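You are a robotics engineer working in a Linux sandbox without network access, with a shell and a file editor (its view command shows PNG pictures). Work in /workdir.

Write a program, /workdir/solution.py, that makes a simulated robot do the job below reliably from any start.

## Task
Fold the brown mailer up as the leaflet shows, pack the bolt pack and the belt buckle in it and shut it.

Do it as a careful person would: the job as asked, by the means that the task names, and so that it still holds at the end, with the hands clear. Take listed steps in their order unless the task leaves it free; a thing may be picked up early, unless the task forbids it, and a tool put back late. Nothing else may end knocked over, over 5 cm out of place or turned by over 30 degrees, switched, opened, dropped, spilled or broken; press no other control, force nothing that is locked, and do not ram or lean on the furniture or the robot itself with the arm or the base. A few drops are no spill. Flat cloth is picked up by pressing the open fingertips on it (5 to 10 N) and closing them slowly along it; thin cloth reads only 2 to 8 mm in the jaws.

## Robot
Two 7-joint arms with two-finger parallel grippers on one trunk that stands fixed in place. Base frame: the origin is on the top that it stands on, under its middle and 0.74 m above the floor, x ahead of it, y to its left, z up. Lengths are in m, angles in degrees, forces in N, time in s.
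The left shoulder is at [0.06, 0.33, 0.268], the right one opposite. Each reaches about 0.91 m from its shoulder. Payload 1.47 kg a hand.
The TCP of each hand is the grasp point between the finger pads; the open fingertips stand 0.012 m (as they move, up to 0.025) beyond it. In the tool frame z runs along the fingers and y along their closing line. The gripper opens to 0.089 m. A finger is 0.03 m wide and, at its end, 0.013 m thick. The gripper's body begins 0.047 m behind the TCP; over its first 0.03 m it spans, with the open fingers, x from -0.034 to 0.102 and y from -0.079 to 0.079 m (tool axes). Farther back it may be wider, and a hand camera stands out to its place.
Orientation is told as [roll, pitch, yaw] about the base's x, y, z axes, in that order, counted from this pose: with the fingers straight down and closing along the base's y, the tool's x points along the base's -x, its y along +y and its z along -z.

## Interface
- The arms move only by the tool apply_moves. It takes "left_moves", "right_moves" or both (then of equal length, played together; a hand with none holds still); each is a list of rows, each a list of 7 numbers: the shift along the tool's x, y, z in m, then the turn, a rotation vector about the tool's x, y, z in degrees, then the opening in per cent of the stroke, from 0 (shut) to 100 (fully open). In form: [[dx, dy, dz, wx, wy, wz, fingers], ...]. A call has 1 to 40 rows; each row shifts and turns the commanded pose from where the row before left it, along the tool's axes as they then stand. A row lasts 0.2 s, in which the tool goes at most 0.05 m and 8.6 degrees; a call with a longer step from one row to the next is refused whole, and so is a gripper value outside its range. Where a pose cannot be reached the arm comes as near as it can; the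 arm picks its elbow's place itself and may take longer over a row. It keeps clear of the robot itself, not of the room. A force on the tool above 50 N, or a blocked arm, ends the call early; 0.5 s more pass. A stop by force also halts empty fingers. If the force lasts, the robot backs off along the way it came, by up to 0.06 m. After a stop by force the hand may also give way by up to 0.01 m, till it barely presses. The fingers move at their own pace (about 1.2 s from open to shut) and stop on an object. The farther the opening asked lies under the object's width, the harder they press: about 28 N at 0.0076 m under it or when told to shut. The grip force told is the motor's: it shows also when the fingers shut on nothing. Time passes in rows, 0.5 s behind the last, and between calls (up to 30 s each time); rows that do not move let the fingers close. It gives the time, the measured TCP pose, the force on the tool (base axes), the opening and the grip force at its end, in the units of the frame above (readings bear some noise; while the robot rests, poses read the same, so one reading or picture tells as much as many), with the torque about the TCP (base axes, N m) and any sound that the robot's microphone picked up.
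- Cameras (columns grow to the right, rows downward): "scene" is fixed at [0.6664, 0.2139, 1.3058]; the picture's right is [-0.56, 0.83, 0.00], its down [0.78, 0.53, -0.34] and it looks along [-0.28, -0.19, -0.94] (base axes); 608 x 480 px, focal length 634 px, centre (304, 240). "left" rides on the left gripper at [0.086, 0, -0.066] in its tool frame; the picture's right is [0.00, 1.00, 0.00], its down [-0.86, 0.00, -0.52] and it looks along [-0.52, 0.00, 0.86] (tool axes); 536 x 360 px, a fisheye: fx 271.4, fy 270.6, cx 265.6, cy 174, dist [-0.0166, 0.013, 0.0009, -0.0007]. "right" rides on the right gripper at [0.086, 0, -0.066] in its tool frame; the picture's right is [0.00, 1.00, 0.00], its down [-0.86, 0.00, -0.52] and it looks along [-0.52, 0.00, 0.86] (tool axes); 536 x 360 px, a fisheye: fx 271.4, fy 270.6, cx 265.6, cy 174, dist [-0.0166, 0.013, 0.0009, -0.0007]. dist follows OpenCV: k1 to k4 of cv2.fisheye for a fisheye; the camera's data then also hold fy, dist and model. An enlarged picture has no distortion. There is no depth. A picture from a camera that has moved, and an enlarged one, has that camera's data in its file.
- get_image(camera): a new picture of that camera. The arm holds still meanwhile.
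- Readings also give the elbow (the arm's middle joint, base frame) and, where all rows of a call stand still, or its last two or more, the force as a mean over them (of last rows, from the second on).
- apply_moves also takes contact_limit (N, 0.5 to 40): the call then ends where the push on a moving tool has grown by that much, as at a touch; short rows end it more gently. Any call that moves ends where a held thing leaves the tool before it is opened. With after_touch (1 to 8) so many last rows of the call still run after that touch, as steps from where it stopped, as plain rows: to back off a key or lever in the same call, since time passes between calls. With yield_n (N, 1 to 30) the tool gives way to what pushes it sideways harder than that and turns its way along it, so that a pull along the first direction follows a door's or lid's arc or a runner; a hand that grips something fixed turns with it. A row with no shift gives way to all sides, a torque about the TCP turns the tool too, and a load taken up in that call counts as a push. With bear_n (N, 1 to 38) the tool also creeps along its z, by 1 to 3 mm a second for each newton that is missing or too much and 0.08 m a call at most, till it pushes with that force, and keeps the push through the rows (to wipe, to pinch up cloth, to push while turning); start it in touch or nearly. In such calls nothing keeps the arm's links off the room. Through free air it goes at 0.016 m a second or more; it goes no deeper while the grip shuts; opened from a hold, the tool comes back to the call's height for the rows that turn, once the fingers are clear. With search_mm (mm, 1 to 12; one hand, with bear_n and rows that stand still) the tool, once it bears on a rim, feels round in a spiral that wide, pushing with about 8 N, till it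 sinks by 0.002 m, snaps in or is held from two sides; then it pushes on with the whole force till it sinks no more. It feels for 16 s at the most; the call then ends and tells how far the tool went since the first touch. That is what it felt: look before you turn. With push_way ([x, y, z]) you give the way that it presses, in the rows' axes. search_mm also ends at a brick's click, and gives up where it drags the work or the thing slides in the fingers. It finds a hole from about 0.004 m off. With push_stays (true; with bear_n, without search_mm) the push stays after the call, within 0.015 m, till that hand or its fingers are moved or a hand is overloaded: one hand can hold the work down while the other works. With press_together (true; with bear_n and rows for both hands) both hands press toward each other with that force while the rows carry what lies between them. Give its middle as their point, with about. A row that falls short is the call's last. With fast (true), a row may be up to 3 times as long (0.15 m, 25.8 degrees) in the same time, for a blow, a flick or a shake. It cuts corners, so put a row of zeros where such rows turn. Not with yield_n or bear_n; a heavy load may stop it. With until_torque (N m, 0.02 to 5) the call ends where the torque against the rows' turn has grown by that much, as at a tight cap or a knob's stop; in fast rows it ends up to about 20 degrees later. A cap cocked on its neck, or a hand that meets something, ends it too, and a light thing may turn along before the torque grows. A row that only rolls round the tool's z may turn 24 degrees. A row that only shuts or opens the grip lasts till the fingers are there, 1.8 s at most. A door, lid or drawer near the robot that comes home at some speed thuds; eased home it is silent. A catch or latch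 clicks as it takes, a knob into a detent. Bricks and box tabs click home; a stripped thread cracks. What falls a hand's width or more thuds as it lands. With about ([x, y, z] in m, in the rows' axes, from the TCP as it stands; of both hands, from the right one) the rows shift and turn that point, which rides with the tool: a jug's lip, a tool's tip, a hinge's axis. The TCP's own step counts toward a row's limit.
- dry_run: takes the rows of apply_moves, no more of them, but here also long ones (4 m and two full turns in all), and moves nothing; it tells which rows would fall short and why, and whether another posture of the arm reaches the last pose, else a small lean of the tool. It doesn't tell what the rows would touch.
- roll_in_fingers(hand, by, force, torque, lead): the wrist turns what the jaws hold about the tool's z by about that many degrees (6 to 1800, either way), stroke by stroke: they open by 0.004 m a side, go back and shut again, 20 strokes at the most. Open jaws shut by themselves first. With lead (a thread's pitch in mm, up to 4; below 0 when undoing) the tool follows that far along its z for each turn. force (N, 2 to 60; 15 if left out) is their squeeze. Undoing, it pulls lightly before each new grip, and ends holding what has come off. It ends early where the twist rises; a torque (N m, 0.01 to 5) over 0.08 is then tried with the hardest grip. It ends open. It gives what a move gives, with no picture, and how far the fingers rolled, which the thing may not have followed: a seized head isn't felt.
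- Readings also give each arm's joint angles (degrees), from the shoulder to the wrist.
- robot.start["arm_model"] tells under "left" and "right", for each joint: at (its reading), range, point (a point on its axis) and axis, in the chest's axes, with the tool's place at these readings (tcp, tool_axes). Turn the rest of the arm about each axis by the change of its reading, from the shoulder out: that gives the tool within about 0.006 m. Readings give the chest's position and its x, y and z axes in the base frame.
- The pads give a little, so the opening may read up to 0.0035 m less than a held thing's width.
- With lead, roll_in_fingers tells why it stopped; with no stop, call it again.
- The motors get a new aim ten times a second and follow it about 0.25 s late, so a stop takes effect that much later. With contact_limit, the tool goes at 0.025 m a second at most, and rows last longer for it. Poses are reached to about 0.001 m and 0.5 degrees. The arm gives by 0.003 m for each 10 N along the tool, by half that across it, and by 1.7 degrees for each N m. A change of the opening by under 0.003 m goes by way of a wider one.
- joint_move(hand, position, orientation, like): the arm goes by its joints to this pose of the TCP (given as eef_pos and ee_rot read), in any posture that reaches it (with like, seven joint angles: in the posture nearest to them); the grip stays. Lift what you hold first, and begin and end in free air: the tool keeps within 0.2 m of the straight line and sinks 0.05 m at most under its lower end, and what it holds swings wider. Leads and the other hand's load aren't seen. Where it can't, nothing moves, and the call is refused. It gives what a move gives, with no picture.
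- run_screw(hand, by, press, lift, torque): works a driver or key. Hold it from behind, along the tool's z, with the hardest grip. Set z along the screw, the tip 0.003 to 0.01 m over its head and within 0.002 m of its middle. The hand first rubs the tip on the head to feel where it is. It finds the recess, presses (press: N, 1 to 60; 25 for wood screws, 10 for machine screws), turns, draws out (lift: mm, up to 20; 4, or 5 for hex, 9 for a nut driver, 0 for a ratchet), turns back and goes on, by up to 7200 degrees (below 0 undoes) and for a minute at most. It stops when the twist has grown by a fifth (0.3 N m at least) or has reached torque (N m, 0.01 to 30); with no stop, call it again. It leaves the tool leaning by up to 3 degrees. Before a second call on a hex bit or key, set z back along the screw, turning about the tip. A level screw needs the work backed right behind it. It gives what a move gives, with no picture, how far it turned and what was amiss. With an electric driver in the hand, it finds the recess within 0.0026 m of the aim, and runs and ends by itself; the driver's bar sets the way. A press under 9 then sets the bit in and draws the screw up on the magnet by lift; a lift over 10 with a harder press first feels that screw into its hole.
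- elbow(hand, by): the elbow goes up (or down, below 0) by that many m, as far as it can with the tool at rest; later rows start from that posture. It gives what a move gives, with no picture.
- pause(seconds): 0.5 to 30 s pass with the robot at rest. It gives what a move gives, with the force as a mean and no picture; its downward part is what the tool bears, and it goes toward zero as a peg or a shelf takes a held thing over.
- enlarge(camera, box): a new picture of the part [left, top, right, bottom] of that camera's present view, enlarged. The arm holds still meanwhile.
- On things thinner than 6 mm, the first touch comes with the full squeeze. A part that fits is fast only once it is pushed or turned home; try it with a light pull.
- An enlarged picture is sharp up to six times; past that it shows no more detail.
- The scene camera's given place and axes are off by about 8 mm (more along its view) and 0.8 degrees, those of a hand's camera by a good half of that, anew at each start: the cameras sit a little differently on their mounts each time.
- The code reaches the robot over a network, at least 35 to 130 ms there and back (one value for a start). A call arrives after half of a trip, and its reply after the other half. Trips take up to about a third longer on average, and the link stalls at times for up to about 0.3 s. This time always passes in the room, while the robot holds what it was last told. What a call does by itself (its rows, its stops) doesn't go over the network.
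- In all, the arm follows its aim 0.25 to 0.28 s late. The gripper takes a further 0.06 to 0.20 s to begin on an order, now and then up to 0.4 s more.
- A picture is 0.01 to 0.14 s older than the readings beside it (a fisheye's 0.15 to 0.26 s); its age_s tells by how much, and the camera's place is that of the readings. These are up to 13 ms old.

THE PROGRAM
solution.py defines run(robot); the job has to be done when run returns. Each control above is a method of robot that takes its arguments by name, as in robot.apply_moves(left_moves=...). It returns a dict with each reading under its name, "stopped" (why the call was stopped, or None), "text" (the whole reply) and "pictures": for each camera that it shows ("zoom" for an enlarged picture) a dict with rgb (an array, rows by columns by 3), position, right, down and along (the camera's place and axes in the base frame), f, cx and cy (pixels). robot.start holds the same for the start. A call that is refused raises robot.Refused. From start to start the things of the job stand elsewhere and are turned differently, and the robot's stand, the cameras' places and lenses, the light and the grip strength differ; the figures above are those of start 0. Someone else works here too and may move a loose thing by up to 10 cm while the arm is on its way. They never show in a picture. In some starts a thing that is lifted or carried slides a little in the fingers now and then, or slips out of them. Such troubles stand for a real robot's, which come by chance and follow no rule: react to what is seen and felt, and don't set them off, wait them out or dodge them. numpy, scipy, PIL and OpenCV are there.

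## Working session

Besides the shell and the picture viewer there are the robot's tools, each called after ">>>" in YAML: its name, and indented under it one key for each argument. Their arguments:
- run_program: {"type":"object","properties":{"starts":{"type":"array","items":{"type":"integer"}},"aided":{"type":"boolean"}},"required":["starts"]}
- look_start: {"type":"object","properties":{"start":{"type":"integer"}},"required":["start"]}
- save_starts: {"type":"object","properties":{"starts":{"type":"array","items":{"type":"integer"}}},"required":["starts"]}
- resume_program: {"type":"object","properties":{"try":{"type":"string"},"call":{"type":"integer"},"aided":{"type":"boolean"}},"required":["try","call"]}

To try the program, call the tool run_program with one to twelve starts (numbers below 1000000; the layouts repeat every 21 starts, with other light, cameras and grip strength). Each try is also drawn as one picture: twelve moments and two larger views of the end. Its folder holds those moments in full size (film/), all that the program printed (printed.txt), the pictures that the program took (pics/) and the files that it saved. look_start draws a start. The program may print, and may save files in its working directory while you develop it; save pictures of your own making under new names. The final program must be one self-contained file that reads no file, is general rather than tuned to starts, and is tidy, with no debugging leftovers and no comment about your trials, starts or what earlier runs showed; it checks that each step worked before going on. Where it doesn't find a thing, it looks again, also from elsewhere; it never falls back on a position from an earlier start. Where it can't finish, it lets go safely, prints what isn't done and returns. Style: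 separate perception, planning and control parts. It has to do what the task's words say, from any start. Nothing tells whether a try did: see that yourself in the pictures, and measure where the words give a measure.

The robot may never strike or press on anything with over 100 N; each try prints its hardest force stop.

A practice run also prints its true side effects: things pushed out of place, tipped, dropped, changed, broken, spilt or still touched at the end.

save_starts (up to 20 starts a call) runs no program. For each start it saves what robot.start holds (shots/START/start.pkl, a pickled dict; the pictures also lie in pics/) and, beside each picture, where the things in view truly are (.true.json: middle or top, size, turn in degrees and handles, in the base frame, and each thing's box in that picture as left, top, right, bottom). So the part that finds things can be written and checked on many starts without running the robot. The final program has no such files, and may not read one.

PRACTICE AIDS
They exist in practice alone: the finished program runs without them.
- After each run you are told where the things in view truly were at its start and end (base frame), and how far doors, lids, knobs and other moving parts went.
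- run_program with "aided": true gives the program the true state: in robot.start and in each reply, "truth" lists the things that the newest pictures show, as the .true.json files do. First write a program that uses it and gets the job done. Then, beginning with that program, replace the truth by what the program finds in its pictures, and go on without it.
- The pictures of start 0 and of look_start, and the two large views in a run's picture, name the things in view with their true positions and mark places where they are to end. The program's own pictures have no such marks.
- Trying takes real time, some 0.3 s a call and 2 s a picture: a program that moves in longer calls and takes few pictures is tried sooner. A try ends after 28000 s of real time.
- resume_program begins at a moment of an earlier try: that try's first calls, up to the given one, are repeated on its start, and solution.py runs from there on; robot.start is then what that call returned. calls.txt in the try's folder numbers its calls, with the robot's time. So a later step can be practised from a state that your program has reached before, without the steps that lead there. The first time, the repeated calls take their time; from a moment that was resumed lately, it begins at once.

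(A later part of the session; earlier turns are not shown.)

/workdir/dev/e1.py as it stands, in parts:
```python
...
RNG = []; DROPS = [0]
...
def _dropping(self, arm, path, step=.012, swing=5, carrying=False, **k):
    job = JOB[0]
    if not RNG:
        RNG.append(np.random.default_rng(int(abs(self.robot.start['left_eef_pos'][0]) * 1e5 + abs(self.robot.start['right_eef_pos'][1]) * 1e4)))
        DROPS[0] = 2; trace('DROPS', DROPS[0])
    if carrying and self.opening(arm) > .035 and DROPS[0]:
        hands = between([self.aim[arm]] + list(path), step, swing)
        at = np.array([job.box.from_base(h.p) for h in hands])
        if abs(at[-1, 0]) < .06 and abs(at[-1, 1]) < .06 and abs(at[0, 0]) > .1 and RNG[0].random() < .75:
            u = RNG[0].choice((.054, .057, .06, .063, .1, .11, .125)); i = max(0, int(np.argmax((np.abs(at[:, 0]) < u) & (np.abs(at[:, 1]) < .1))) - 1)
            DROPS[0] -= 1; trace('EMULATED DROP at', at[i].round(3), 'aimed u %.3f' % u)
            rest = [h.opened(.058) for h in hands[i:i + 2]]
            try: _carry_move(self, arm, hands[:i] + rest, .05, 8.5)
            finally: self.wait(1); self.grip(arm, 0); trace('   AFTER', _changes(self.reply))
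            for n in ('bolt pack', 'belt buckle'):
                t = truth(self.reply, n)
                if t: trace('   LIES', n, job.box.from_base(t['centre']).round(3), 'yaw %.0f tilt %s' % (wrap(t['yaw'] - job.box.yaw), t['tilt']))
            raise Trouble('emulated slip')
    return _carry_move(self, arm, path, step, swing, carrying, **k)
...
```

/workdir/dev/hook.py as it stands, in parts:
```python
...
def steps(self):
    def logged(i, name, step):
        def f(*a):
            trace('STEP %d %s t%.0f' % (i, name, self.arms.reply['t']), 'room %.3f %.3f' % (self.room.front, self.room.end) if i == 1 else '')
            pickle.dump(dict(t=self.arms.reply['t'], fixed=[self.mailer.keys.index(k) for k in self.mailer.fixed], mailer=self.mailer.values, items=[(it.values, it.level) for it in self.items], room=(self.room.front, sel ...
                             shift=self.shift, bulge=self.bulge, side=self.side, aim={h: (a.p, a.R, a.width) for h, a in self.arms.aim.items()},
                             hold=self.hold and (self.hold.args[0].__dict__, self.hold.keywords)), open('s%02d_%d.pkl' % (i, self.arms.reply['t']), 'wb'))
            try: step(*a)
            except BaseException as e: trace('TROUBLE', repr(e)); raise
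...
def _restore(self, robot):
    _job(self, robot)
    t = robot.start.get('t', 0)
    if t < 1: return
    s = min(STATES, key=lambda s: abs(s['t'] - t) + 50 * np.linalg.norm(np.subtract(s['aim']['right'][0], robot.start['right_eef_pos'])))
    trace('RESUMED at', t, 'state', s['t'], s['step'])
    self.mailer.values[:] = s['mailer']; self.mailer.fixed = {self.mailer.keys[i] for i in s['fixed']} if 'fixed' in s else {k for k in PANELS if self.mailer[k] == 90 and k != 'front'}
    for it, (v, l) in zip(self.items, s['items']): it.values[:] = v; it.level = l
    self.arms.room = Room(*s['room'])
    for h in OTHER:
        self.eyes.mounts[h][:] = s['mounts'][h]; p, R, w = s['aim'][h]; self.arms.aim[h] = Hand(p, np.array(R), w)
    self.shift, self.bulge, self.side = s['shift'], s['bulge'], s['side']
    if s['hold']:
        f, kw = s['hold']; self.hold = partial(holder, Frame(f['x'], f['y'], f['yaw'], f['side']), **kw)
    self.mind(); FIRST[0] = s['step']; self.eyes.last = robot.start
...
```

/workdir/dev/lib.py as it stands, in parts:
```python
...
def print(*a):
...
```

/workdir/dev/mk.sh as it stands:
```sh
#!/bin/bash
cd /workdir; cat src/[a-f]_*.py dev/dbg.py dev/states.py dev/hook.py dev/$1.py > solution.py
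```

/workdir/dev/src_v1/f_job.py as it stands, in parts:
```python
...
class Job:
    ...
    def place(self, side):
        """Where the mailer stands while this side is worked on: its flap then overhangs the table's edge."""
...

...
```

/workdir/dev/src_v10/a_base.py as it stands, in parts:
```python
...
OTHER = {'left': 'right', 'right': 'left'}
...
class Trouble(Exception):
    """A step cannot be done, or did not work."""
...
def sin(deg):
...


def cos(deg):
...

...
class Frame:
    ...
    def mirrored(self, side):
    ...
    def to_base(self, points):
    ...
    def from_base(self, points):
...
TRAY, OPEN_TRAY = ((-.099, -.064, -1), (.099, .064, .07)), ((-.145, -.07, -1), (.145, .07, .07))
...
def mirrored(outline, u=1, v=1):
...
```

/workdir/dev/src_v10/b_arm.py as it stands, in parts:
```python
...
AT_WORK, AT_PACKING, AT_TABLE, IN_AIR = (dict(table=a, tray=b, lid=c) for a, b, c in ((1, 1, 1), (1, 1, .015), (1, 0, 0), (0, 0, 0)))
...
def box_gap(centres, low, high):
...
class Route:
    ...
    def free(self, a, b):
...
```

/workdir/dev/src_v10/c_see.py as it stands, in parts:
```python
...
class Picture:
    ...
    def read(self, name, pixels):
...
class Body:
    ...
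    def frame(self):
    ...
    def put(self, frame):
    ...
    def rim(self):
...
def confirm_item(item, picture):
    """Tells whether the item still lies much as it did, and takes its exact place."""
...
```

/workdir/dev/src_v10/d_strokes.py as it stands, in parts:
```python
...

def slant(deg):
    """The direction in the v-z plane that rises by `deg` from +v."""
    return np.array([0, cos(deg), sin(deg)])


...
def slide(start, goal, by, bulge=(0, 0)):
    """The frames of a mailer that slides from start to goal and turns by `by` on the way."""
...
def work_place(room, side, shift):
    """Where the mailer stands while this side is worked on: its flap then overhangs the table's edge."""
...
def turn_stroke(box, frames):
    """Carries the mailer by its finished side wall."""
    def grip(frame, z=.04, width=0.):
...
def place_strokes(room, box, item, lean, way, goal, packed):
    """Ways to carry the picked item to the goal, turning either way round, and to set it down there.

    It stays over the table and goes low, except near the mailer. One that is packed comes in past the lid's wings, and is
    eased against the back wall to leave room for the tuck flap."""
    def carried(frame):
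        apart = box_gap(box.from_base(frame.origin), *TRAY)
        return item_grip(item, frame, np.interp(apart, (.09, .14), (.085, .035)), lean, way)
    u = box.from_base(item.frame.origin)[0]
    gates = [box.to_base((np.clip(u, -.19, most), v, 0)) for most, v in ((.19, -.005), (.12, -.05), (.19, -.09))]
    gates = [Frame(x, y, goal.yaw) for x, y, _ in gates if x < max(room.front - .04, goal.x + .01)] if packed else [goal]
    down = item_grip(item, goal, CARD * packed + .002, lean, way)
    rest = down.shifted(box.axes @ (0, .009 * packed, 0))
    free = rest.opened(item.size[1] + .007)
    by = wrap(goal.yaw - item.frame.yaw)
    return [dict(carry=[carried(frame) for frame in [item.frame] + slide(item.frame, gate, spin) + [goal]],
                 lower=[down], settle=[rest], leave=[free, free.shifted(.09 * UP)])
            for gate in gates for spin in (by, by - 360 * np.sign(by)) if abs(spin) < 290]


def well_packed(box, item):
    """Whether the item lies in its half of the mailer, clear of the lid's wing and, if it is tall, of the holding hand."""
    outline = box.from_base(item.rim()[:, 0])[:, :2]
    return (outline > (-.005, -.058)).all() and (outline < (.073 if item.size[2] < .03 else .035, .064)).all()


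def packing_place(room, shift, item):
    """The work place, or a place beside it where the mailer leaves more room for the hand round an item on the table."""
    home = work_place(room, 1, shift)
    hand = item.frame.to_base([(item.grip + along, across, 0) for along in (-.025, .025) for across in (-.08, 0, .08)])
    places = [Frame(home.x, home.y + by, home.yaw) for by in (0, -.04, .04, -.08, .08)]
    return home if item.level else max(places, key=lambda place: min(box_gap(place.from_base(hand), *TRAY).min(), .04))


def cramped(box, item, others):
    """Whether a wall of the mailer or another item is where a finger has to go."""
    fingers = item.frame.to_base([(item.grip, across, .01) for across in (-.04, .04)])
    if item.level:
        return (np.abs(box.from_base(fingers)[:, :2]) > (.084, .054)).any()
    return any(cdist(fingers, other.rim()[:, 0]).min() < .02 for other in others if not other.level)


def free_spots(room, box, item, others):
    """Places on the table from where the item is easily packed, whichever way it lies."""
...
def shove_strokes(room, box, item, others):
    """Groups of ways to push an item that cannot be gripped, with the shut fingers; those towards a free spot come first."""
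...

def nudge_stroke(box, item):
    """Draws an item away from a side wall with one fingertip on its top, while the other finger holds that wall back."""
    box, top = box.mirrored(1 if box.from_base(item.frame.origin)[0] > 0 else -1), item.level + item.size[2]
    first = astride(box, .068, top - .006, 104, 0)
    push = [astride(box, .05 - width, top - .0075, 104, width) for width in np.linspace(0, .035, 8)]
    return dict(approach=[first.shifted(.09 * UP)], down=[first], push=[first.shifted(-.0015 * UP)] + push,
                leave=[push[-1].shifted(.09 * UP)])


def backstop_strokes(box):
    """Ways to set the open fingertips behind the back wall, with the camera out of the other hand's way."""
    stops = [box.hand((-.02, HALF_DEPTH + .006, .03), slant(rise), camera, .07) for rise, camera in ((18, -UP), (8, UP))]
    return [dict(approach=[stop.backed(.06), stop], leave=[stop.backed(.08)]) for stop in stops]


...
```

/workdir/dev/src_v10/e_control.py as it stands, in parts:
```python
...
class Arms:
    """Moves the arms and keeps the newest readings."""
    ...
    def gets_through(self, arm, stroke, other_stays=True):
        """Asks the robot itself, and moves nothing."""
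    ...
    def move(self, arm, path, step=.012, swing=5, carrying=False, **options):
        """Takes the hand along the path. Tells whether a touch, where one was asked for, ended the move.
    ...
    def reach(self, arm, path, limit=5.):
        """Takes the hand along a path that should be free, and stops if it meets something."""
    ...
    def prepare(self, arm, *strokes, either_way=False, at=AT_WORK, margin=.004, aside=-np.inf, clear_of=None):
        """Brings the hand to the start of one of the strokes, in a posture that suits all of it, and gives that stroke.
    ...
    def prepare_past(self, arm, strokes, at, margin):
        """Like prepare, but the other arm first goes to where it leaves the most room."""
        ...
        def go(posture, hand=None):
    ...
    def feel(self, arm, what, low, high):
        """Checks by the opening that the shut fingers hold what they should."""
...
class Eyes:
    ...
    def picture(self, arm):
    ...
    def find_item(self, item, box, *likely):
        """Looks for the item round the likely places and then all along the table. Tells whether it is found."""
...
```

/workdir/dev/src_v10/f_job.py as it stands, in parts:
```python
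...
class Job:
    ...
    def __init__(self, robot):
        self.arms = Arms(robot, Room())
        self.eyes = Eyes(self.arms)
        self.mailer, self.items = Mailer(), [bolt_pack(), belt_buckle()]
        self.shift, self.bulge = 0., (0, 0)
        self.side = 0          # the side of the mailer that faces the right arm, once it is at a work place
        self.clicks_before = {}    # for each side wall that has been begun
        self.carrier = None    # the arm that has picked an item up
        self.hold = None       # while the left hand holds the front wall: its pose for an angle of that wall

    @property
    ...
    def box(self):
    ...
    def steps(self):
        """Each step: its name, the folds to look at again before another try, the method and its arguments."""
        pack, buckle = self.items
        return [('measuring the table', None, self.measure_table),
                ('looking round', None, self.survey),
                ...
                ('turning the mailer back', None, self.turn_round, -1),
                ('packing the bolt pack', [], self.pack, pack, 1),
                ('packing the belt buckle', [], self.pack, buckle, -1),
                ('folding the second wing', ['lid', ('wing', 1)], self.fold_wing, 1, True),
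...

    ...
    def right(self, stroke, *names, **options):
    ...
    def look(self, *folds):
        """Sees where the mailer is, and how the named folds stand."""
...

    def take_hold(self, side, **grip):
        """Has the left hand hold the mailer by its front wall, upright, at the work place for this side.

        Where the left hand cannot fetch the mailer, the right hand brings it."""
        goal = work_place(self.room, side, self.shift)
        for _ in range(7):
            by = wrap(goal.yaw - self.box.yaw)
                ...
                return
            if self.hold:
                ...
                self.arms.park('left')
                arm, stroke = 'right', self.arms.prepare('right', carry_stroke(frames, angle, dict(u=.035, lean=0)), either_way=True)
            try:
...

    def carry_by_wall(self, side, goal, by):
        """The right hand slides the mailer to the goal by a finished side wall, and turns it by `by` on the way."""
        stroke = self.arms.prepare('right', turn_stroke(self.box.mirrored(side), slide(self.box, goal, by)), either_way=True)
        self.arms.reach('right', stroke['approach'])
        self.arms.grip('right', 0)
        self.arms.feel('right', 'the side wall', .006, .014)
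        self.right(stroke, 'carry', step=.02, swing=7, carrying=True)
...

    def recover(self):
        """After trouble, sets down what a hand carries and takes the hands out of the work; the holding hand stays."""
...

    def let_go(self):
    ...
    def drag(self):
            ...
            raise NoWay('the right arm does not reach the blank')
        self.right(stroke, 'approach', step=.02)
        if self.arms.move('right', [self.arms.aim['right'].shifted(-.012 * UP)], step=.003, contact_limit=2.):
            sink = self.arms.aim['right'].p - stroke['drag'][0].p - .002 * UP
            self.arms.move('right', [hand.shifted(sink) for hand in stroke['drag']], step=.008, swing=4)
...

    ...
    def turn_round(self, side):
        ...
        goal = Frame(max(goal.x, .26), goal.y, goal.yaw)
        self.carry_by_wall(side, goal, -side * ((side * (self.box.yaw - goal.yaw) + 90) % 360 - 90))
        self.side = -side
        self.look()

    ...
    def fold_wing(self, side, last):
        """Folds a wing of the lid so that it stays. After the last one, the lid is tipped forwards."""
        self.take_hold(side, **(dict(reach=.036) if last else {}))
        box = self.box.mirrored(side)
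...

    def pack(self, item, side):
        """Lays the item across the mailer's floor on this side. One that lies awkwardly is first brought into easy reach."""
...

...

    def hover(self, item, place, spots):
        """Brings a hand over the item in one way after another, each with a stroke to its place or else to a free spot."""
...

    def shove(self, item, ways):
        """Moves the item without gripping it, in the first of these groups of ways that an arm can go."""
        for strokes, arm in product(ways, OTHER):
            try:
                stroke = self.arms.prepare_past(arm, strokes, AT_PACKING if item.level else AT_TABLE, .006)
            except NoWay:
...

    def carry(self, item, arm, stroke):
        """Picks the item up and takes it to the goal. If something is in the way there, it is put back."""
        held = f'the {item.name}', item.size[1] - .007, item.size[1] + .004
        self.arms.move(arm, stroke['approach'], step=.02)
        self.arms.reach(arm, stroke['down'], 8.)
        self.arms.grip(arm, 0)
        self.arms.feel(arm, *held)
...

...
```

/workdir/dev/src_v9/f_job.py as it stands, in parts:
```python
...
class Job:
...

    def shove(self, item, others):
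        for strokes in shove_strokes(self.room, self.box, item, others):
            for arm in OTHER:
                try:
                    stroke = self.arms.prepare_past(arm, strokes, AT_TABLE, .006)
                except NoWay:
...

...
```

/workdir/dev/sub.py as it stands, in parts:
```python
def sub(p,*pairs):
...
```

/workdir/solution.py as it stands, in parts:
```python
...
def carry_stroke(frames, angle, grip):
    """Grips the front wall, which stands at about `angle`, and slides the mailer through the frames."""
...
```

```bash
cd /workdir; cat > /tmp/ed1.py <<'EOF'
exec(open('dev/sub.py').read())
s = open('src/d_strokes.py').read()
a, b = s.index('def nudge_stroke'), s.index('def backstop_strokes')
s = s[:a] + s[b:]
a, b = s.index('def well_packed'), s.index('def cramped')
s = s[:a] + '''def well_packed(box, item):
    """Whether the item lies in the mailer, clear of the tuck flap, of the lid's wings and, if it is tall, of the holding hand."""
    outline = box.from_base(item.rim()[:, 0])[:, :2]
    return (outline > (-.073 if item.size[2] < .03 else -.025, -.049)).all() and (outline < (.073, .064)).all()


def packing_place(box, item, others):
    """The middle of the item's place, across the half of the mailer's floor that is free."""
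    taken = sum(box.from_base(other.frame.origin)[0] for other in others if other.level)
    return box.to_base(((-1 if taken > 0 else 1) * (item.size[1] / 2 + .008), 0, 0))


def step_aside(room, shift, item):
    """How far beside its work place the mailer leaves enough room for a hand round this item."""
    def gap(aside):
        return min(box_gap(work_place(room, 1, shift + aside).from_base(hand), *TRAY).min(), .04)
    hand = item.frame.to_base([(item.grip + along, across, 0) for along in (-.025, .025) for across in (-.08, 0, .08)])
    return 0 if item.level else max((0, -.04, .04, -.08, .08), key=gap)


''' + s[b:]
open('src/d_strokes.py', 'w').write(s)
s = open('src/f_job.py').read()
a, b = s.index('    def carry_by_wall'), s.index('    def recover')
s = s[:a] + s[b:]
a, b = s.index('    def pack(self'), s.index('    def hover(')
s = s[:a] + '''    def pack(self, item):
        """Lays the item on the mailer's floor. One that lies awkwardly is first brought into easy reach."""
        others = [other for other in self.items if other is not item]
        for _ in range(7):
            found = self.eyes.find_item(item, self.box, item.frame.origin, self.box.origin)
            if found and well_packed(self.box, item):
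                self.make_room(item)
                return
            if found and not cramped(self.box, item, others) and self.fetch(item, others):
                self.look()
            elif not self.make_room(item):
                if not found or item.level:
                    raise Trouble(f'the {item.name} ' + ('lies where it cannot be gripped' if found else 'is not found'))
                self.shove(item, others)
                self.look()
        raise Trouble(f'the {item.name} does not come to lie in the mailer')

    def make_room(self, item):
        """Slides the mailer away from an item that lies beside it, or else back to its work place. Tells whether it had to."""
        aside = step_aside(self.room, self.shift, item)
        if np.linalg.norm(work_place(self.room, 1, self.shift + aside).origin - self.box.origin) < .025:
            return False
        self.take_hold(1, aside, **OVER_ITEMS)
        self.let_go()
        self.look()
        return True

    def fetch(self, item, others):
        """Carries the item to its place in the mailer, or else to a free spot. Tells whether an arm could reach it."""
        for arm, stroke, pick in self.hover(item, packing_place(self.box, item, others), free_spots(self.room, self.box, item, others)):
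            if not item.level and not confirm_item(item, self.eyes.picture(arm)):
                raise Trouble(f'the {item.name} is no longer where it was')
            if self.arms.gets_through(arm, stroke | pick()):
                self.carry(item, arm, stroke | pick())
                return True
        return False

''' + s[b:]
open('src/f_job.py', 'w').write(s)
sub('src/f_job.py',
    ("self.pack, pack, 1)", "self.pack, pack)"), ("self.pack, buckle, -1)", "self.pack, buckle)"),
    ("def take_hold(self, side, **grip):", "def take_hold(self, side, aside=0., **grip):"),
    ("at the work place for this side.\n", "at the work place for this side or `aside` of it.\n"),
    ("        goal = work_place(self.room, side, self.shift)\n        for _ in range(7):", "        goal = work_place(self.room, side, self.shift + aside)\n        for _ in range(7):"),
    ("self.take_hold(side, **(dict(reach=.036) if last else {}))", "self.take_hold(side, **(OVER_ITEMS if last else {}))"),
    ("""        self.carry_by_wall(side, goal, -side * ((side * (self.box.yaw - goal.yaw) + 90) % 360 - 90))
""", """        by = -side * ((side * (self.box.yaw - goal.yaw) + 90) % 360 - 90)
        stroke = self.arms.prepare('right', turn_stroke(self.box.mirrored(side), slide(self.box, goal, by)), either_way=True)
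        self.right(stroke, 'approach', step=.02)
        self.arms.grip('right', 0)
        self.arms.feel('right', 'the side wall', .006, .014)
        self.right(stroke, 'carry', step=.02, swing=7, carrying=True)
        self.right(stroke, 'leave')
        self.mailer.put(goal)
"""),
    ('''    def shove(self, item, ways):
        """Moves the item without gripping it, in the first of these groups of ways that an arm can go."""
        for strokes, arm in product(ways, OTHER):
            try:
                stroke = self.arms.prepare_past(arm, strokes, AT_PACKING if item.level else AT_TABLE, .006)''',
     '''    def shove(self, item, others):
        """Pushes an item that cannot be gripped towards a free spot."""
        for strokes, arm in product(shove_strokes(self.room, self.box, item, others), OTHER):
            try:
                stroke = self.arms.prepare_past(arm, strokes, AT_TABLE, .006)'''),
    ("""        self.arms.move(arm, stroke['approach'], step=.02)
        self.arms.reach(arm, stroke['down'], 8.)
""", """        self.arms.reach(arm, stroke['approach'] + stroke['down'], 8.)
"""))
sub('src/f_job.py', ("        self.right(stroke, 'approach', step=.02)\n        self.arms.grip('right', 0)\n        self.arms.feel('right', 'the side wall'", "        self.arms.reach('right', stroke['approach'])\n        self.arms.grip('right', 0)\n        self.arms.feel('right', 'the side wall'"))
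sub('src/d_strokes.py', ("def slant(deg):", "OVER_ITEMS = dict(reach=.036)          # a grip on the front wall that stays above what is packed\n\n\ndef slant(deg):"))
EOF
python /tmp/ed1.py; git diff --stat 2>/dev/null; cat dev/t38.py; sed -n 255,365p src/c_see.py
```

```text
# packing dry run with given or random item places
exec(open("/workdir/dev/t37.py").read().split("if __name__")[0]); import io,contextlib
def one(a):
    global confirm_item
    (xe,ye),shift,P,B=a; job=setup(xe,ye,shift,14 if ye>.5 else 0); t0=time.time(); buf=io.StringIO()
    for it,v in zip(job.items,(P,B)): it.put(Frame(*v))
    R=job.arms.robot; R.q={'left':np.array([-10,17,60,128,0,80,0.]),'right':np.array([10,-17,-12,128,-4,68,0.])} if 0 else R.q
    confirm_item=lambda it,*a:True; Eyes.picture=lambda e,a:None; Arms.feel=lambda *a:None; Job.look=lambda s,*a:s.mind(); Eyes.find_item=lambda e,it,box,*a:(setattr(it,'level',CARD*bool((np.abs(box.from_base(it.frame.origin)[:2])<(.09,.056)).all())),True)[1]
    def prep(a,arm,*st,**k):
        who=sys._getframe(1).f_code.co_name
        try: o=_prep(a,arm,*st,**k)
        except NoWay:
            print('-'+who[:4]+arm[0],end=' '); raise
        if who=='carry_by_wall': print('[SLIDE %d %.2f]'%(sys._getframe(1).f_locals['side'],sys._getframe(1).f_locals['goal'].y),end=' ')
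        if who=='prepare_past': f=sys._getframe(2).f_locals; print('[%s %d %d %s %.0f]'%(arm[0],f['lean'],f['way'],'box' if f['packed'] else np.round(f['group'][0].origin[:2],2),14) if 'lean' in f else '[SHOVE %s]'%arm[0],end=' ')
        return o
    Arms.prepare=prep
    with contextlib.redirect_stdout(buf):
        try:
            job.arms.room=Room(.37,.54 if ye>.5 else .49); job.mind(); job.arms.park('right'); job.arms.prepare('left',dict(a=[Frame(0,0,0).hand((.4,.1,.4),UP,U,.08)]),either_way=True,at=IN_AIR); job.arms.room=Room(xe,ye); job.mind(); job.arms.park('left')
            for it,u in zip(job.items,(1,-1)): job.pack(it,u); it.level=CARD; print('|',end=' ')
        except Trouble as e: print('FAIL',e)
    return '%s %.2f P%s B%s cpu%.0f '%((xe,ye),shift,np.round(P,2),np.round(B,2),time.time()-t0)+buf.getvalue().strip()[:300]
if __name__=='__main__':
    cases=[]
    for s in eval(sys.argv[1]):
        if s<42:
            r=start(s); g=lambda n:(lambda t:(*t['centre'][:2],t['yaw']) if t else (.2,.38,30))(truth(r,n)); cases.append((CORNER[s%21],0,g('bolt pack'),g('belt buckle')))
        elif s>=1000:
            rng=np.random.default_rng(s); xe,ye=CORNER[rng.integers(21)]; W=work_place(Room(xe,ye),1,0); P,B=(.22,-.33,20),(.22,.25,40)
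            while 1:
                sd=rng.choice((-1,1)) if s<2000 else 1; q=W.to_base((sd*rng.uniform(.12,.17),rng.uniform(-.1,.04),0))
                if q[0]<xe-.02: break
            if sd>0: P=(*q[:2],rng.uniform(0,360)) if s<2000 else (*W.to_base((rng.uniform(.124,.145),rng.uniform(-.06,-.03),0))[:2],-150+rng.uniform(-15,15))
            else: B=(*q[:2],rng.uniform(0,360))
            cases.append(((xe,ye),0,P,B))
        else:
            rng=np.random.default_rng(s); xe,ye=CORNER[rng.integers(21)]
            while 1:
                P=rng.uniform((.08,-.45,0),(xe-.05,-.17,360)); B=rng.uniform((.04,.17,0),(xe-.05,ye-.06,360))
                if np.hypot(P[0]-.06,P[1]+.33)>.11 and np.hypot(B[0]-.06,B[1]-.33)>.11 and box_gap(work_place(Room(xe,ye),1,0).from_base((*P[:2],0)),(-.1,-.06,-1),(.1,.06,1))>.045: break
            cases.append(((xe,ye),0,P,B))
    for s,o in zip(eval(sys.argv[1]),Pool(2,maxtasksperchild=1).imap(one,cases)): print(s,o,flush=True)
    aside = np.cross(along[index], point[index] - picture.eye)
    aside *= np.sign((aside * out[index]).sum(1, keepdims=True)) / np.linalg.norm(aside, axis=1, keepdims=True)
    wide = ~body.covers(picture.eye, point[index] + .006 * aside)
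    index, aside = index[wide], aside[wide]
    here = picture.project(point[index])
    normal = (picture.project(point[index] + .001 * along[index]) - here) @ [[0, 1], [-1, 0]]
    normal *= np.sign(((picture.project(point[index] + .001 * aside) - here) * normal).sum(1, keepdims=True))
    normal /= np.linalg.norm(normal, axis=1, keepdims=True) + 1e-12
    steps = np.arange(-reach, reach + .1, .5)

    def profile(name, shift):
        return picture.read(name, here[:, None] + (steps + shift)[:, None] * normal[:, None])
    drop = profile(body.contrast, -1.5) - profile(body.contrast, 1.5)
    drop *= (profile(body.inside, -3) > 0) & (profile(body.outside, 3) > 0)
    peak = (drop / (1 + (steps / reach) ** 2)).argmax(1)
    weight = np.clip(drop - .6 * drop[np.arange(len(peak)), peak, None], 0, None) * (np.abs(steps - steps[peak, None]) < 2.6)
    offset = weight @ steps / (weight.sum(1) + 1e-9)
    return index, normal, here + offset[:, None] * normal, drop.max(1) > .2


def fit(body, pictures, folds=(), mount=None):
    """Fits the body's place, the named folds and, if given, the camera's mount to the edges in the pictures.

    Tells which share of the silhouette is borne out in the worst picture; 0 if the place stays uncertain."""
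    unknowns = [(body.values, i, spread) for i, spread in enumerate((.02, .02, 10))]
    unknowns += [(body.values, body.slot(key), 4) for key in folds]
    unknowns += [(mount, i, .003 if i < 3 else .005) for i in range(6) if mount is not None]
    moved = np.zeros(len(unknowns))

    def misses():
        points = body.rim()[:, 0]
        return [((edge - picture.project(points[index])) * normal).sum(1) + 99 * ~found
                for picture, (index, normal, edge, found) in zip(pictures, matches)]
    for reach in (16, 12, 8, 5, 4, 3, 3):
        matches = [match_edges(body, picture, reach) for picture in pictures]
        miss, slopes = np.concatenate(misses()), []
        for values, i, spread in unknowns:
            values[i] += spread / 100
            slopes.append(100 * (miss - np.concatenate(misses())))
            values[i] -= spread / 100
        J, step = np.array(slopes).T, np.zeros(len(unknowns))
        for _ in range(6):
            weight = (miss < 50) / (1 + ((miss - J @ step) / (reach / 4)) ** 2) ** 2
            firmness = J.T * weight @ J + np.eye(len(unknowns))
            step = np.linalg.solve(firmness, J.T * weight @ miss - moved)
        moved += step
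        for (values, i, spread), change in zip(unknowns, step):
            values[i] += spread * change
    if (np.sqrt(np.diag(np.linalg.inv(firmness))[:3]) > (.05, .05, .12)).any():
        return 0.
    return min((np.abs(miss) < 1.5).sum() / max(len(miss), 50) for miss in misses())


def around(middle, span, step):
    return middle + np.linspace(-span, span, 2 * round(span / step) + 1)


def locate_mailer(mailer, pictures, expected):
    """Finds the mailer near its last place, with the folds in `expected` at that or any other angle. Tells whether it has."""
    before = mailer.values.copy()
    loose = [key for key in PANELS if key in expected or mailer[key] and key not in mailer.fixed]
    for span in (0, .13):
        if span:
            search(mailer, pictures, around(before[0], span, .013), around(before[1], span, .013), around(before[2], 48, 6))
        fit(mailer, pictures, loose)
        for _ in range(2):
            swing_to_fit(mailer, pictures, expected)
            share = fit(mailer, pictures, loose)
        if share > .6:
            return True
        mailer.values[:] = before
    return False


def locate_item(item, picture, middle, span, box):
    """Finds the item within `span` of `middle`, on the table or in the box. Tells whether it has."""
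    best = 0, item.values.copy(), (item.size, item.slabs, item.marks), 0.
    for shape, least in zip(item.shapes, (.45, .65, .65)):
        item.size, item.slabs, item.marks = shape
        score = search(item, [picture], around(middle[0], span, .007), around(middle[1], span, .007), range(0, 360, 12))
        item.level = CARD * bool((np.abs(box.from_base(item.frame.origin)[:2]) < (.09, HALF_DEPTH)).all())
        if score > least:
            share, face_up = fit(item, [picture]), shape is item.shapes[0]
            if share > .45 and (face_up or score + share > max(1.35, best[0])):
                best = score + share, item.values.copy(), shape, item.level
            if face_up:
                break
    merit, item.values[:], (item.size, item.slabs, item.marks), item.level = best
    return merit > 0


def confirm_item(item, picture):
    """Tells whether the item still lies much as it did, and takes its exact place."""
    x, y, yaw = item.values
    return search(item, [picture], around(x, .028, .007), around(y, .028, .007), around(yaw, 12, 6)) > .45 and fit(item, [picture]) > .45


def table_edge(pictures, axis, others):
    """Where the table ends along the base's x or y, from lines of samples at `others` on the other axis."""
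    steps = np.arange(.2, .7, .001)
    points = np.zeros((len(steps), len(others), 3))
    points[..., axis], points[..., 1 - axis] = steps[:, None], others
    drops = np.zeros(len(steps))
    for picture in pictures:
        if picture.eye[axis] < .3:
            table, clear = picture.at('table', points), picture.at('clear', points) > .99
            drops[6:-6] += ((table[:-12] - table[12:]) * (clear[:-12] & clear[12:])).sum(1)
    if drops.max() < .2 * len(others):
        raise Trouble("the table's edge is not found")
    near = np.abs(steps - steps[drops.argmax()]) < .012
    return float(np.average(steps[near], weights=np.clip(drops[near] - drops.max() / 2, 0, None)))
```

```bash
cd /workdir; export OMP_NUM_THREADS=1 OPENBLAS_NUM_THREADS=1; cat > /tmp/ed2.py <<'EOF'
exec(open('dev/sub.py').read())
s = open('src/d_strokes.py').read()
a, b = s.index('def packing_place'), s.index('def step_aside')
open('src/d_strokes.py', 'w').write(s[:a] + s[b:])
sub('src/f_job.py',
    ("        self.carrier = None    # the arm that has picked an item up\n", "        self.carrier = None    # the arm that has picked an item up\n        self.free_half = 1     # the side of the mailer's floor that takes the next item\n"),
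    ("""            if found and well_packed(self.box, item):
""", """            if found and well_packed(self.box, item):
                self.free_half = -1 if self.box.from_base(item.frame.origin)[0] > 0 else 1
"""),
    ("        for arm, stroke, pick in self.hover(item, packing_place(self.box, item, others), free_spots(self.room, self.box, item, others)):",
     "        place = self.box.to_base((self.free_half * (item.size[1] / 2 + .008), 0, 0))\n        for arm, stroke, pick in self.hover(item, place, free_spots(self.room, self.box, item, others)):"))
sub('dev/t38.py', ("job.pack(it,u)", "job.pack(it)"), ("if who=='carry_by_wall': print('[SLIDE %d %.2f]'%(sys._getframe(1).f_locals['side'],sys._getframe(1).f_locals['goal'].y),end=' ')", "if who=='take_hold': print('[SLIDE %s %.2f]'%(arm[0],sys._getframe(1).f_locals['goal'].y),end=' ')"),
    ("Arms.feel=lambda *a:None;", "Arms.feel=lambda *a:None; Arms.opening=lambda a,arm:.003;"))
sub('dev/e1.py', ("u = RNG[0].choice((.054, .057, .06, .063, .1, .11, .125))", "u = RNG[0].choice((.038, .045, .05, .1, .11, .12, .13, .14))"))
EOF
python /tmp/ed2.py; time python dev/t38.py "[0,1,3,14,1000,1001,1002,1003,1004,1005,1006,1007,2000,2001,2002,2003,2004,2005]" 2>&1 | cut -c1-250
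```

```text
< truncated: earlier output is in /tmp/bash_jobs.1000/b1c5b76f12c3/stdout >
1 box 14] [l 0 1 box 14] [l 0 1 box 14] [l 0 1 box 14] [l 0 1 box 14] [l 0 1 box 14] [l 0 1 box 14] FAIL the belt buckle does not come to lie in the maile
1 (0.32, 0.39) 0.00 P[   0.2   -0.4 -128. ] B[  0.04   0.19 123.  ] cpu83 [l -20 1 [ 0.26 -0.3 ] 14] [l 0 1 box 14] | [r -20 1 [0.26 0.2 ] 14] [r 0 1 box 14] [l 0 1 box 14] [l 0 1 box 14] [l 0 1 box 14] [l 0 1 box 14] [l 0 1 box 14] FAIL the belt buc
3 (0.32, 0.39) 0.00 P[   0.24   -0.44 -138.  ] B[ 0.11  0.23 22.  ] cpu93 [r 0 1 [ 0.26 -0.3 ] 14] [l 0 1 box 14] | [SHOVE r] [r 0 1 box 14] [l 0 1 box 14] [l 0 1 box 14] [l 0 1 box 14] [l 0 1 box 14] [l 0 1 box 14] FAIL the belt buckle does not come
14 (0.37, 0.54) 0.00 P[  0.13  -0.21 -74.  ] B[ 0.26  0.38 87.  ] cpu50 [l 0 1 box 14] | [l 0 -1 [0.29 0.2 ] 14] [r 0 1 box 14] [l 0 1 box 14] [l 0 1 box 14] [l 0 1 box 14] [l 0 1 box 14] [l 0 1 box 14] FAIL the belt buckle does not come to lie in th
1000 (0.37, 0.44) 0.00 P[ 0.34 -0.22 73.17] B[ 0.22  0.25 40.  ] cpu57 -takel [SLIDE r 0.01] [SLIDE l 0.01] [l 0 1 box 14] -takel [SLIDE r -0.07] [SLIDE l -0.07] | [r 0 1 box 14] [l 0 1 box 14] [l 0 1 box 14] [l 0 1 box 14] [l 0 1 box 14] [l 0 1 box 
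1001 (0.37, 0.44) 0.00 P[ 2.9000e-01 -2.1000e-01  3.0884e+02] B[ 0.22  0.25 40.  ] cpu57 -takel [SLIDE r 0.01] [SLIDE l 0.01] [l 0 1 box 14] -takel [SLIDE r -0.07] [SLIDE l -0.07] | [r 0 1 box 14] [l 0 1 box 14] [l 0 1 box 14] [l 0 1 box 14] [l 0 1 b
1002 (0.37, 0.54) 0.00 P[ 0.22 -0.33 20.  ] B[2.3000e-01 5.0000e-02 1.4022e+02] cpu36 [l 0 1 box 14] | [r 0 1 box 14] [l 0 1 box 14] [l 0 1 box 14] [l 0 1 box 14] [l 0 1 box 14] [l 0 1 box 14] [l 0 1 box 14] FAIL the belt buckle does not come to lie 
1003 (0.32, 0.39) 0.00 P[ 0.22 -0.33 20.  ] B[1.7000e-01 3.0000e-02 2.3788e+02] cpu69 [l 0 1 box 14] | -takel [SLIDE r -0.15] [SLIDE l -0.15] [r -20 1 [0.26 0.12] 14] [r 0 1 box 14] [l 0 1 box 14] [l 0 1 box 14] [l 0 1 box 14] [l 0 1 box 14] FAIL the
1004 (0.37, 0.49) 0.00 P[ 0.22 -0.33 20.  ] B[  0.16  -0.   137.04] cpu46 [l 0 1 box 14] | [SLIDE l -0.11] [SHOVE l] [r 0 1 box 14] [l 0 1 box 14] [l 0 1 box 14] [l 0 1 box 14] [l 0 1 box 14] FAIL the belt buckle does not come to lie in the mailer
1005 (0.37, 0.54) 0.00 P[ 0.22 -0.33 20.  ] B[1.5000e-01 4.0000e-02 2.2988e+02] cpu38 [l 0 1 box 14] | [SLIDE l -0.15] [r -20 1 [0.29 0.12] 14] [r 0 1 box 14] [l 0 1 box 14] [l 0 1 box 14] [l 0 1 box 14] [l 0 1 box 14] FAIL the belt buckle does not c
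1006 (0.37, 0.39) 0.00 P[ 0.22 -0.33 20.  ] B[1.600e-01 3.000e-02 8.553e+01] cpu51 [l 0 1 box 14] | [r 0 1 box 14] [l 0 1 box 14] [l 0 1 box 14] [l 0 1 box 14] [l 0 1 box 14] [l 0 1 box 14] [l 0 1 box 14] FAIL the belt buckle does not come to lie in 
1007 (0.32, 0.39) 0.00 P[ 0.22 -0.33 20.  ] B[1.700e-01 6.000e-02 7.077e+01] cpu76 [l 0 1 box 14] | [r 0 1 box 14] [l 0 1 box 14] [l 0 1 box 14] [l 0 1 box 14] [l 0 1 box 14] [l 0 1 box 14] [l 0 1 box 14] FAIL the belt buckle does not come to lie in 
2000 (0.37, 0.44) 0.00 P[   0.32   -0.21 -156.93] B[ 0.22  0.25 40.  ] cpu66 -takel [SLIDE r 0.01] [SLIDE l 0.01] [l 0 1 box 14] -takel [SLIDE r -0.07] [SLIDE l -0.07] | [r 0 1 box 14] [l 0 1 box 14] [l 0 1 box 14] [l 0 1 box 14] [l 0 1 box 14] [l 0 
2001 (0.37, 0.49) 0.00 P[   0.32   -0.22 -154.88] B[ 0.22  0.25 40.  ] cpu65 -takel [SLIDE r 0.01] [SLIDE l 0.01] [l 0 1 box 14] -takel [SLIDE r -0.07] [SLIDE l -0.07] | [r 0 1 box 14] [l 0 1 box 14] [l 0 1 box 14] [l 0 1 box 14] [l 0 1 box 14] [l 0 
2002 (0.37, 0.54) 0.00 P[   0.33   -0.2  -154.35] B[ 0.22  0.25 40.  ] cpu55 [SLIDE l 0.01] [l 0 1 box 14] [SLIDE l -0.07] | [r 0 1 box 14] [l 0 1 box 14] [l 0 1 box 14] [l 0 1 box 14] [l 0 1 box 14] [l 0 1 box 14] [l 0 1 box 14] FAIL the belt buckle
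2003 (0.37, 0.49) 0.00 P[   0.31   -0.21 -143.68] B[ 0.22  0.25 40.  ] cpu68 -takel [SLIDE r 0.01] [SLIDE l 0.01] [l 0 1 box 14] -takel [SLIDE r -0.07] [SLIDE l -0.07] | [r 0 1 box 14] [l 0 1 box 14] [l 0 1 box 14] [l 0 1 box 14] [l 0 1 box 14] [l 0 
2004 (0.37, 0.54) 0.00 P[   0.32   -0.2  -148.57] B[ 0.22  0.25 40.  ] cpu57 [SLIDE
Still running in the background as job /tmp/bash_jobs.1000/b1c5b76f12c3 (pid 12037).
```

```bash
cd /workdir; kill -- -$(cat /tmp/bash_jobs.1000/b1c5b76f12c3/pid) 2>/dev/null; cat > /tmp/bv.py <<'EOF'
import re,glob,numpy as np
out=[]
for f in sorted(glob.glob('runs/0[5-7]*_start*/log.txt')):
    M=None; last={}
    for l in open(f):
        m=re.match(r' SEEN p\d+ \[\s*(\S+)\s+(\S+)\s+([-\d.]+)\s*\] err',l)
        if m: M=np.array([float(x) for x in m.groups()])
        m=re.match(r' SEEN p\d+ (belt buckle|bolt pack) \[\s*(\S+)\s+(\S+)\s+([-\d.e+]+)\s*\] 0.003 (?:\[\d\] )?err \[\s*(\S+)\s+(\S+)',l)
        if m and M is not None:
            p=np.array([float(x) for x in m.groups()[1:4]]); e=np.array([float(x) for x in m.groups()[4:6]])/1000
            c,s=np.cos(np.radians(M[2])),np.sin(np.radians(M[2])); R=np.array([[c,s],[-s,c]])
            last[m[1]]=(R@(p[:2]-M[:2]),R@(p[:2]-e-M[:2]),(p[2]-M[2])%180-90)
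    if 'belt buckle' in last and 'EMUL' not in open(f).read(): out.append(np.r_[last['belt buckle'][0],last['belt buckle'][1],last['belt buckle'][2], last.get('bolt pack',[[0,0]])[0]])
o=np.array(out); print(len(o)); print((o*[1000,1000,1000,1000,1,1000,1000]).round(1)[np.argsort(o[:,1])][:8]); print((o.mean(0)*1000).round(1),(o.std(0)*1000).round(1))
EOF
python /tmp/bv.py; grep -n "def bolt_pack" -B32 -A22 src/c_see.py | sed -n 1,70p
```

```text
36
[[-28.6  -3.1 -29.6   0.    1.4  25.8   9.6]
 [-28.6  -0.8 -29.7   3.4  -0.3  28.    3.1]
 [-29.4   0.7 -29.8   4.9   1.9  28.5   6.1]
 [-28.    0.8 -30.1   0.5   2.7  26.2  10. ]
 [-26.3   1.2 -28.6   3.2   2.2  29.6   5.9]
 [-27.    1.9 -28.9   4.    0.6  25.7   8. ]
 [-28.1   2.4 -29.5   4.7  -0.1  25.4   4.7]
 [-27.4   2.5 -28.3   4.6   1.   26.2  10.9]]
[-27.9   3.6 -29.3   5.2 733.2  26.4   8.4] [1.000e+00 1.900e+00 7.000e-01 1.600e+00 8.852e+02 1.300e+00 2.200e+00]
164-        fill = np.concatenate([slab.fill @ R.T + t for slab, (R, t) in zip(self.slabs, self.placements())])
165-        return [('card', fill[::7]), ('other', self.surround(eye, .012)[::2])]
166-
167-    def branch(self, key):
168-        """The indices of a panel and of all that hang on it."""
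169-        return [self.keys.index(key)] + [i for child, panel in PANELS.items() if panel[0] == key for i in self.branch(child)]
170-
171-
172-class Item(Body):
173-    """A thing to be packed. It is gripped across its width at `grip` along its length.
174-
175-    It has a size, slabs and coloured marks on its top for each way to lie: face up, face down and on its side."""
176-    contrast, inside, outside = 'thing', 'thing', 'ground'
177-
178-    def __init__(self, name, grip, *shapes):
179-        self.name, self.grip, self.shapes = name, grip, shapes
180-        self.values, self.level = np.zeros(3), 0.
181-        self.size, self.slabs, self.marks = shapes[0]
182-
183-    def placements(self):
184-        return [(self.frame.axes, self.frame.origin + self.level * UP)] * len(self.slabs)
185-
186-    def pattern(self, eye):
187-        top = [self.level + self.size[2]]
188-        return [(colour, self.frame.to_base(np.stack(np.meshgrid(np.linspace(*u, 6), np.linspace(*v, 4), top), -1).reshape(-1, 3)))
189-                for colour, u, v in self.marks] + [('ground', self.surround(eye, .008)[::2])]
190-
191-
192-def block(start, end, width, low, high):
193-    return Slab(both_halves([(start, width / 2), (end, width / 2)], v=-1), low, high, .003)
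194-
195-
196:def bolt_pack():
197-    flat = (.07, .045, .017), [block(-.035, .035, .045, 0, .017)]
198-    marks = [('white', (-.031, .031), (-.02, .005)), ('blue', (-.031, .031), (.012, .02))]
199-    return Item('bolt pack', 0, (*flat, marks), (*flat, marks[:1]),
200-                ((.07, .017, .045), [block(-.035, .035, .017, 0, .045)], [('white', (-.031, .031), (-.005, .005))]))
201-
202-
203-def belt_buckle():
204-    body = both_halves([(-.011, .014), (.011, .022), (.045, .0225), (.0505, .0175)], v=-1)
205-    tongue = both_halves([(-.0502, .004), (-.047, .0095), (-.04, .0125), (-.011, .0125)], v=-1)
206-    flat = (.098, .046, .022), [Slab(body, .001, .02, .003), Slab(tongue, .009, .012, .003)]
207-    marks = [('dark', (-.004, .026), (-.013, .013)), ('red', (.035, .045), (-.014, .014))]
208-    edgewise = [block(.004, .05, .02, 0, .045), block(-.011, .004, .02, .006, .039), block(-.049, -.011, .003, .011, .034)]
209-    return Item('belt buckle', .025, (*flat, marks), (*flat, [marks[0], ('thing', (-.034, -.016), (-.005, .005))]),
210-                ((.098, .021, .046), edgewise, [('dark', (.005, .044), (-.005, .005))]))
211-
212-
213-# ====================================================================== perception: finding and fitting
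214-
215-def search(body, pictures, xs, ys, yaws):
216-    """Puts the body where its pattern of colours suits the pictures best, and tells how well: 1 at the most."""
217-    body.values[:2] = np.mean(xs), np.mean(ys)
218-    places = np.stack(np.meshgrid(xs, ys, [0.]), -1).reshape(-1, 1, 3)
```

```bash
cd /workdir; export OMP_NUM_THREADS=1 OPENBLAS_NUM_THREADS=1; cat > /tmp/ed3.py <<'EOF'
exec(open('dev/sub.py').read())
sub('src/d_strokes.py', ("else -.025, -.049))", "else -.025, -.053))"), ("(0, .009 * packed, 0)", "(0, .013 * packed, 0)"))
EOF
python /tmp/ed3.py; time python dev/t38.py "[0,1,3,14,6,17,1000,1003,1004,1005,2000,2002]" 2>&1 | cut -c1-250
```

```text
0 (0.37, 0.49) 0.00 P[   0.28   -0.28 -139.  ] B[ 0.25  0.32 23.  ] cpu9 [l 0 1 box 14] | [r 0 1 box 14] |
1 (0.32, 0.39) 0.00 P[   0.2   -0.4 -128. ] B[  0.04   0.19 123.  ] cpu43 [l -20 1 [ 0.26 -0.3 ] 14] [l 0 1 box 14] | [r -20 1 [0.26 0.2 ] 14] [r 0 1 box 14] |
3 (0.32, 0.39) 0.00 P[   0.24   -0.44 -138.  ] B[ 0.11  0.23 22.  ] cpu45 [r 0 1 [ 0.26 -0.3 ] 14] [l 0 1 box 14] | [SHOVE r] [r 0 1 box 14] |
14 (0.37, 0.54) 0.00 P[  0.13  -0.21 -74.  ] B[ 0.26  0.38 87.  ] cpu17 [l 0 1 box 14] | [l 0 -1 [0.29 0.2 ] 14] [r 0 1 box 14] |
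6 (0.32, 0.39) 0.00 P[  0.2   -0.39 145.  ] B[ 1.20e-01  2.20e-01 -1.65e+02] cpu78 [r -20 1 [ 0.26 -0.3 ] 14] [l 0 1 box 14] | [SHOVE r] [r -20 1 [0.26 0.2 ] 14] [r 0 1 box 14] |
17 (0.37, 0.54) 0.00 P[ 0.29 -0.26 -9.  ] B[  0.19   0.37 -44.  ] cpu46 [r 20 1 [ 0.29 -0.3 ] 14] [l 0 1 box 14] | [r 0 1 [0.29 0.2 ] 14] [r 0 1 box 14] |
1000 (0.37, 0.44) 0.00 P[ 0.34 -0.22 73.17] B[ 0.22  0.25 40.  ] cpu20 -takel [SLIDE r 0.01] [SLIDE l 0.01] [l 0 1 box 14] -takel [SLIDE r -0.07] [SLIDE l -0.07] | [r 0 1 box 14] |
1003 (0.32, 0.39) 0.00 P[ 0.22 -0.33 20.  ] B[1.7000e-01 3.0000e-02 2.3788e+02] cpu39 [l 0 1 box 14] | -takel [SLIDE r -0.15] [SLIDE l -0.15] [r -20 1 [0.26 0.12] 14] [r 0 1 box 14] -takel [SLIDE r -0.07] [SLIDE l -0.07] |
1004 (0.37, 0.49) 0.00 P[ 0.22 -0.33 20.  ] B[  0.16  -0.   137.04] cpu29 [l 0 1 box 14] | [SLIDE l -0.11] [SHOVE l] [r 0 1 box 14] [SLIDE l -0.07] |
1005 (0.37, 0.54) 0.00 P[ 0.22 -0.33 20.  ] B[1.5000e-01 4.0000e-02 2.2988e+02] cpu21 [l 0 1 box 14] | [SLIDE l -0.15] [r -20 1 [0.29 0.12] 14] [r 0 1 box 14] [SLIDE l -0.07] |
2000 (0.37, 0.44) 0.00 P[   0.32   -0.21 -156.93] B[ 0.22  0.25 40.  ] cpu27 -takel [SLIDE r 0.01] [SLIDE l 0.01] [l 0 1 box 14] -takel [SLIDE r -0.07] [SLIDE l -0.07] | [r 0 1 box 14] |
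2002 (0.37, 0.54) 0.00 P[   0.33   -0.2  -154.35] B[ 0.22  0.25 40.  ] cpu23 [SLIDE l 0.01] [l 0 1 box 14] [SLIDE l -0.07] | [r 0 1 box 14] |
real	3m25.389s
user	6m24.200s
sys	0m7.412s
```

```bash
cd /workdir; cat > /tmp/ed4.py <<'EOF'
exec(open('dev/sub.py').read())
sub('src/f_job.py', ("carry_stroke(frames, angle, dict(u=.035, lean=0))", "carry_stroke(frames, angle, grip | dict(u=.035, lean=0))"))
sub('dev/hook.py', ("shift=self.shift, bulge", "free_half=self.free_half, shift=self.shift, bulge"), ("    if s['hold']:\n", "    self.free_half = s.get('free_half', 1)\n    if s['hold']:\n"))
EOF
python /tmp/ed4.py; dev/mk.sh e1; python -c "import ast;ast.parse(open('solution.py').read())"
```

```text
(no output)
```

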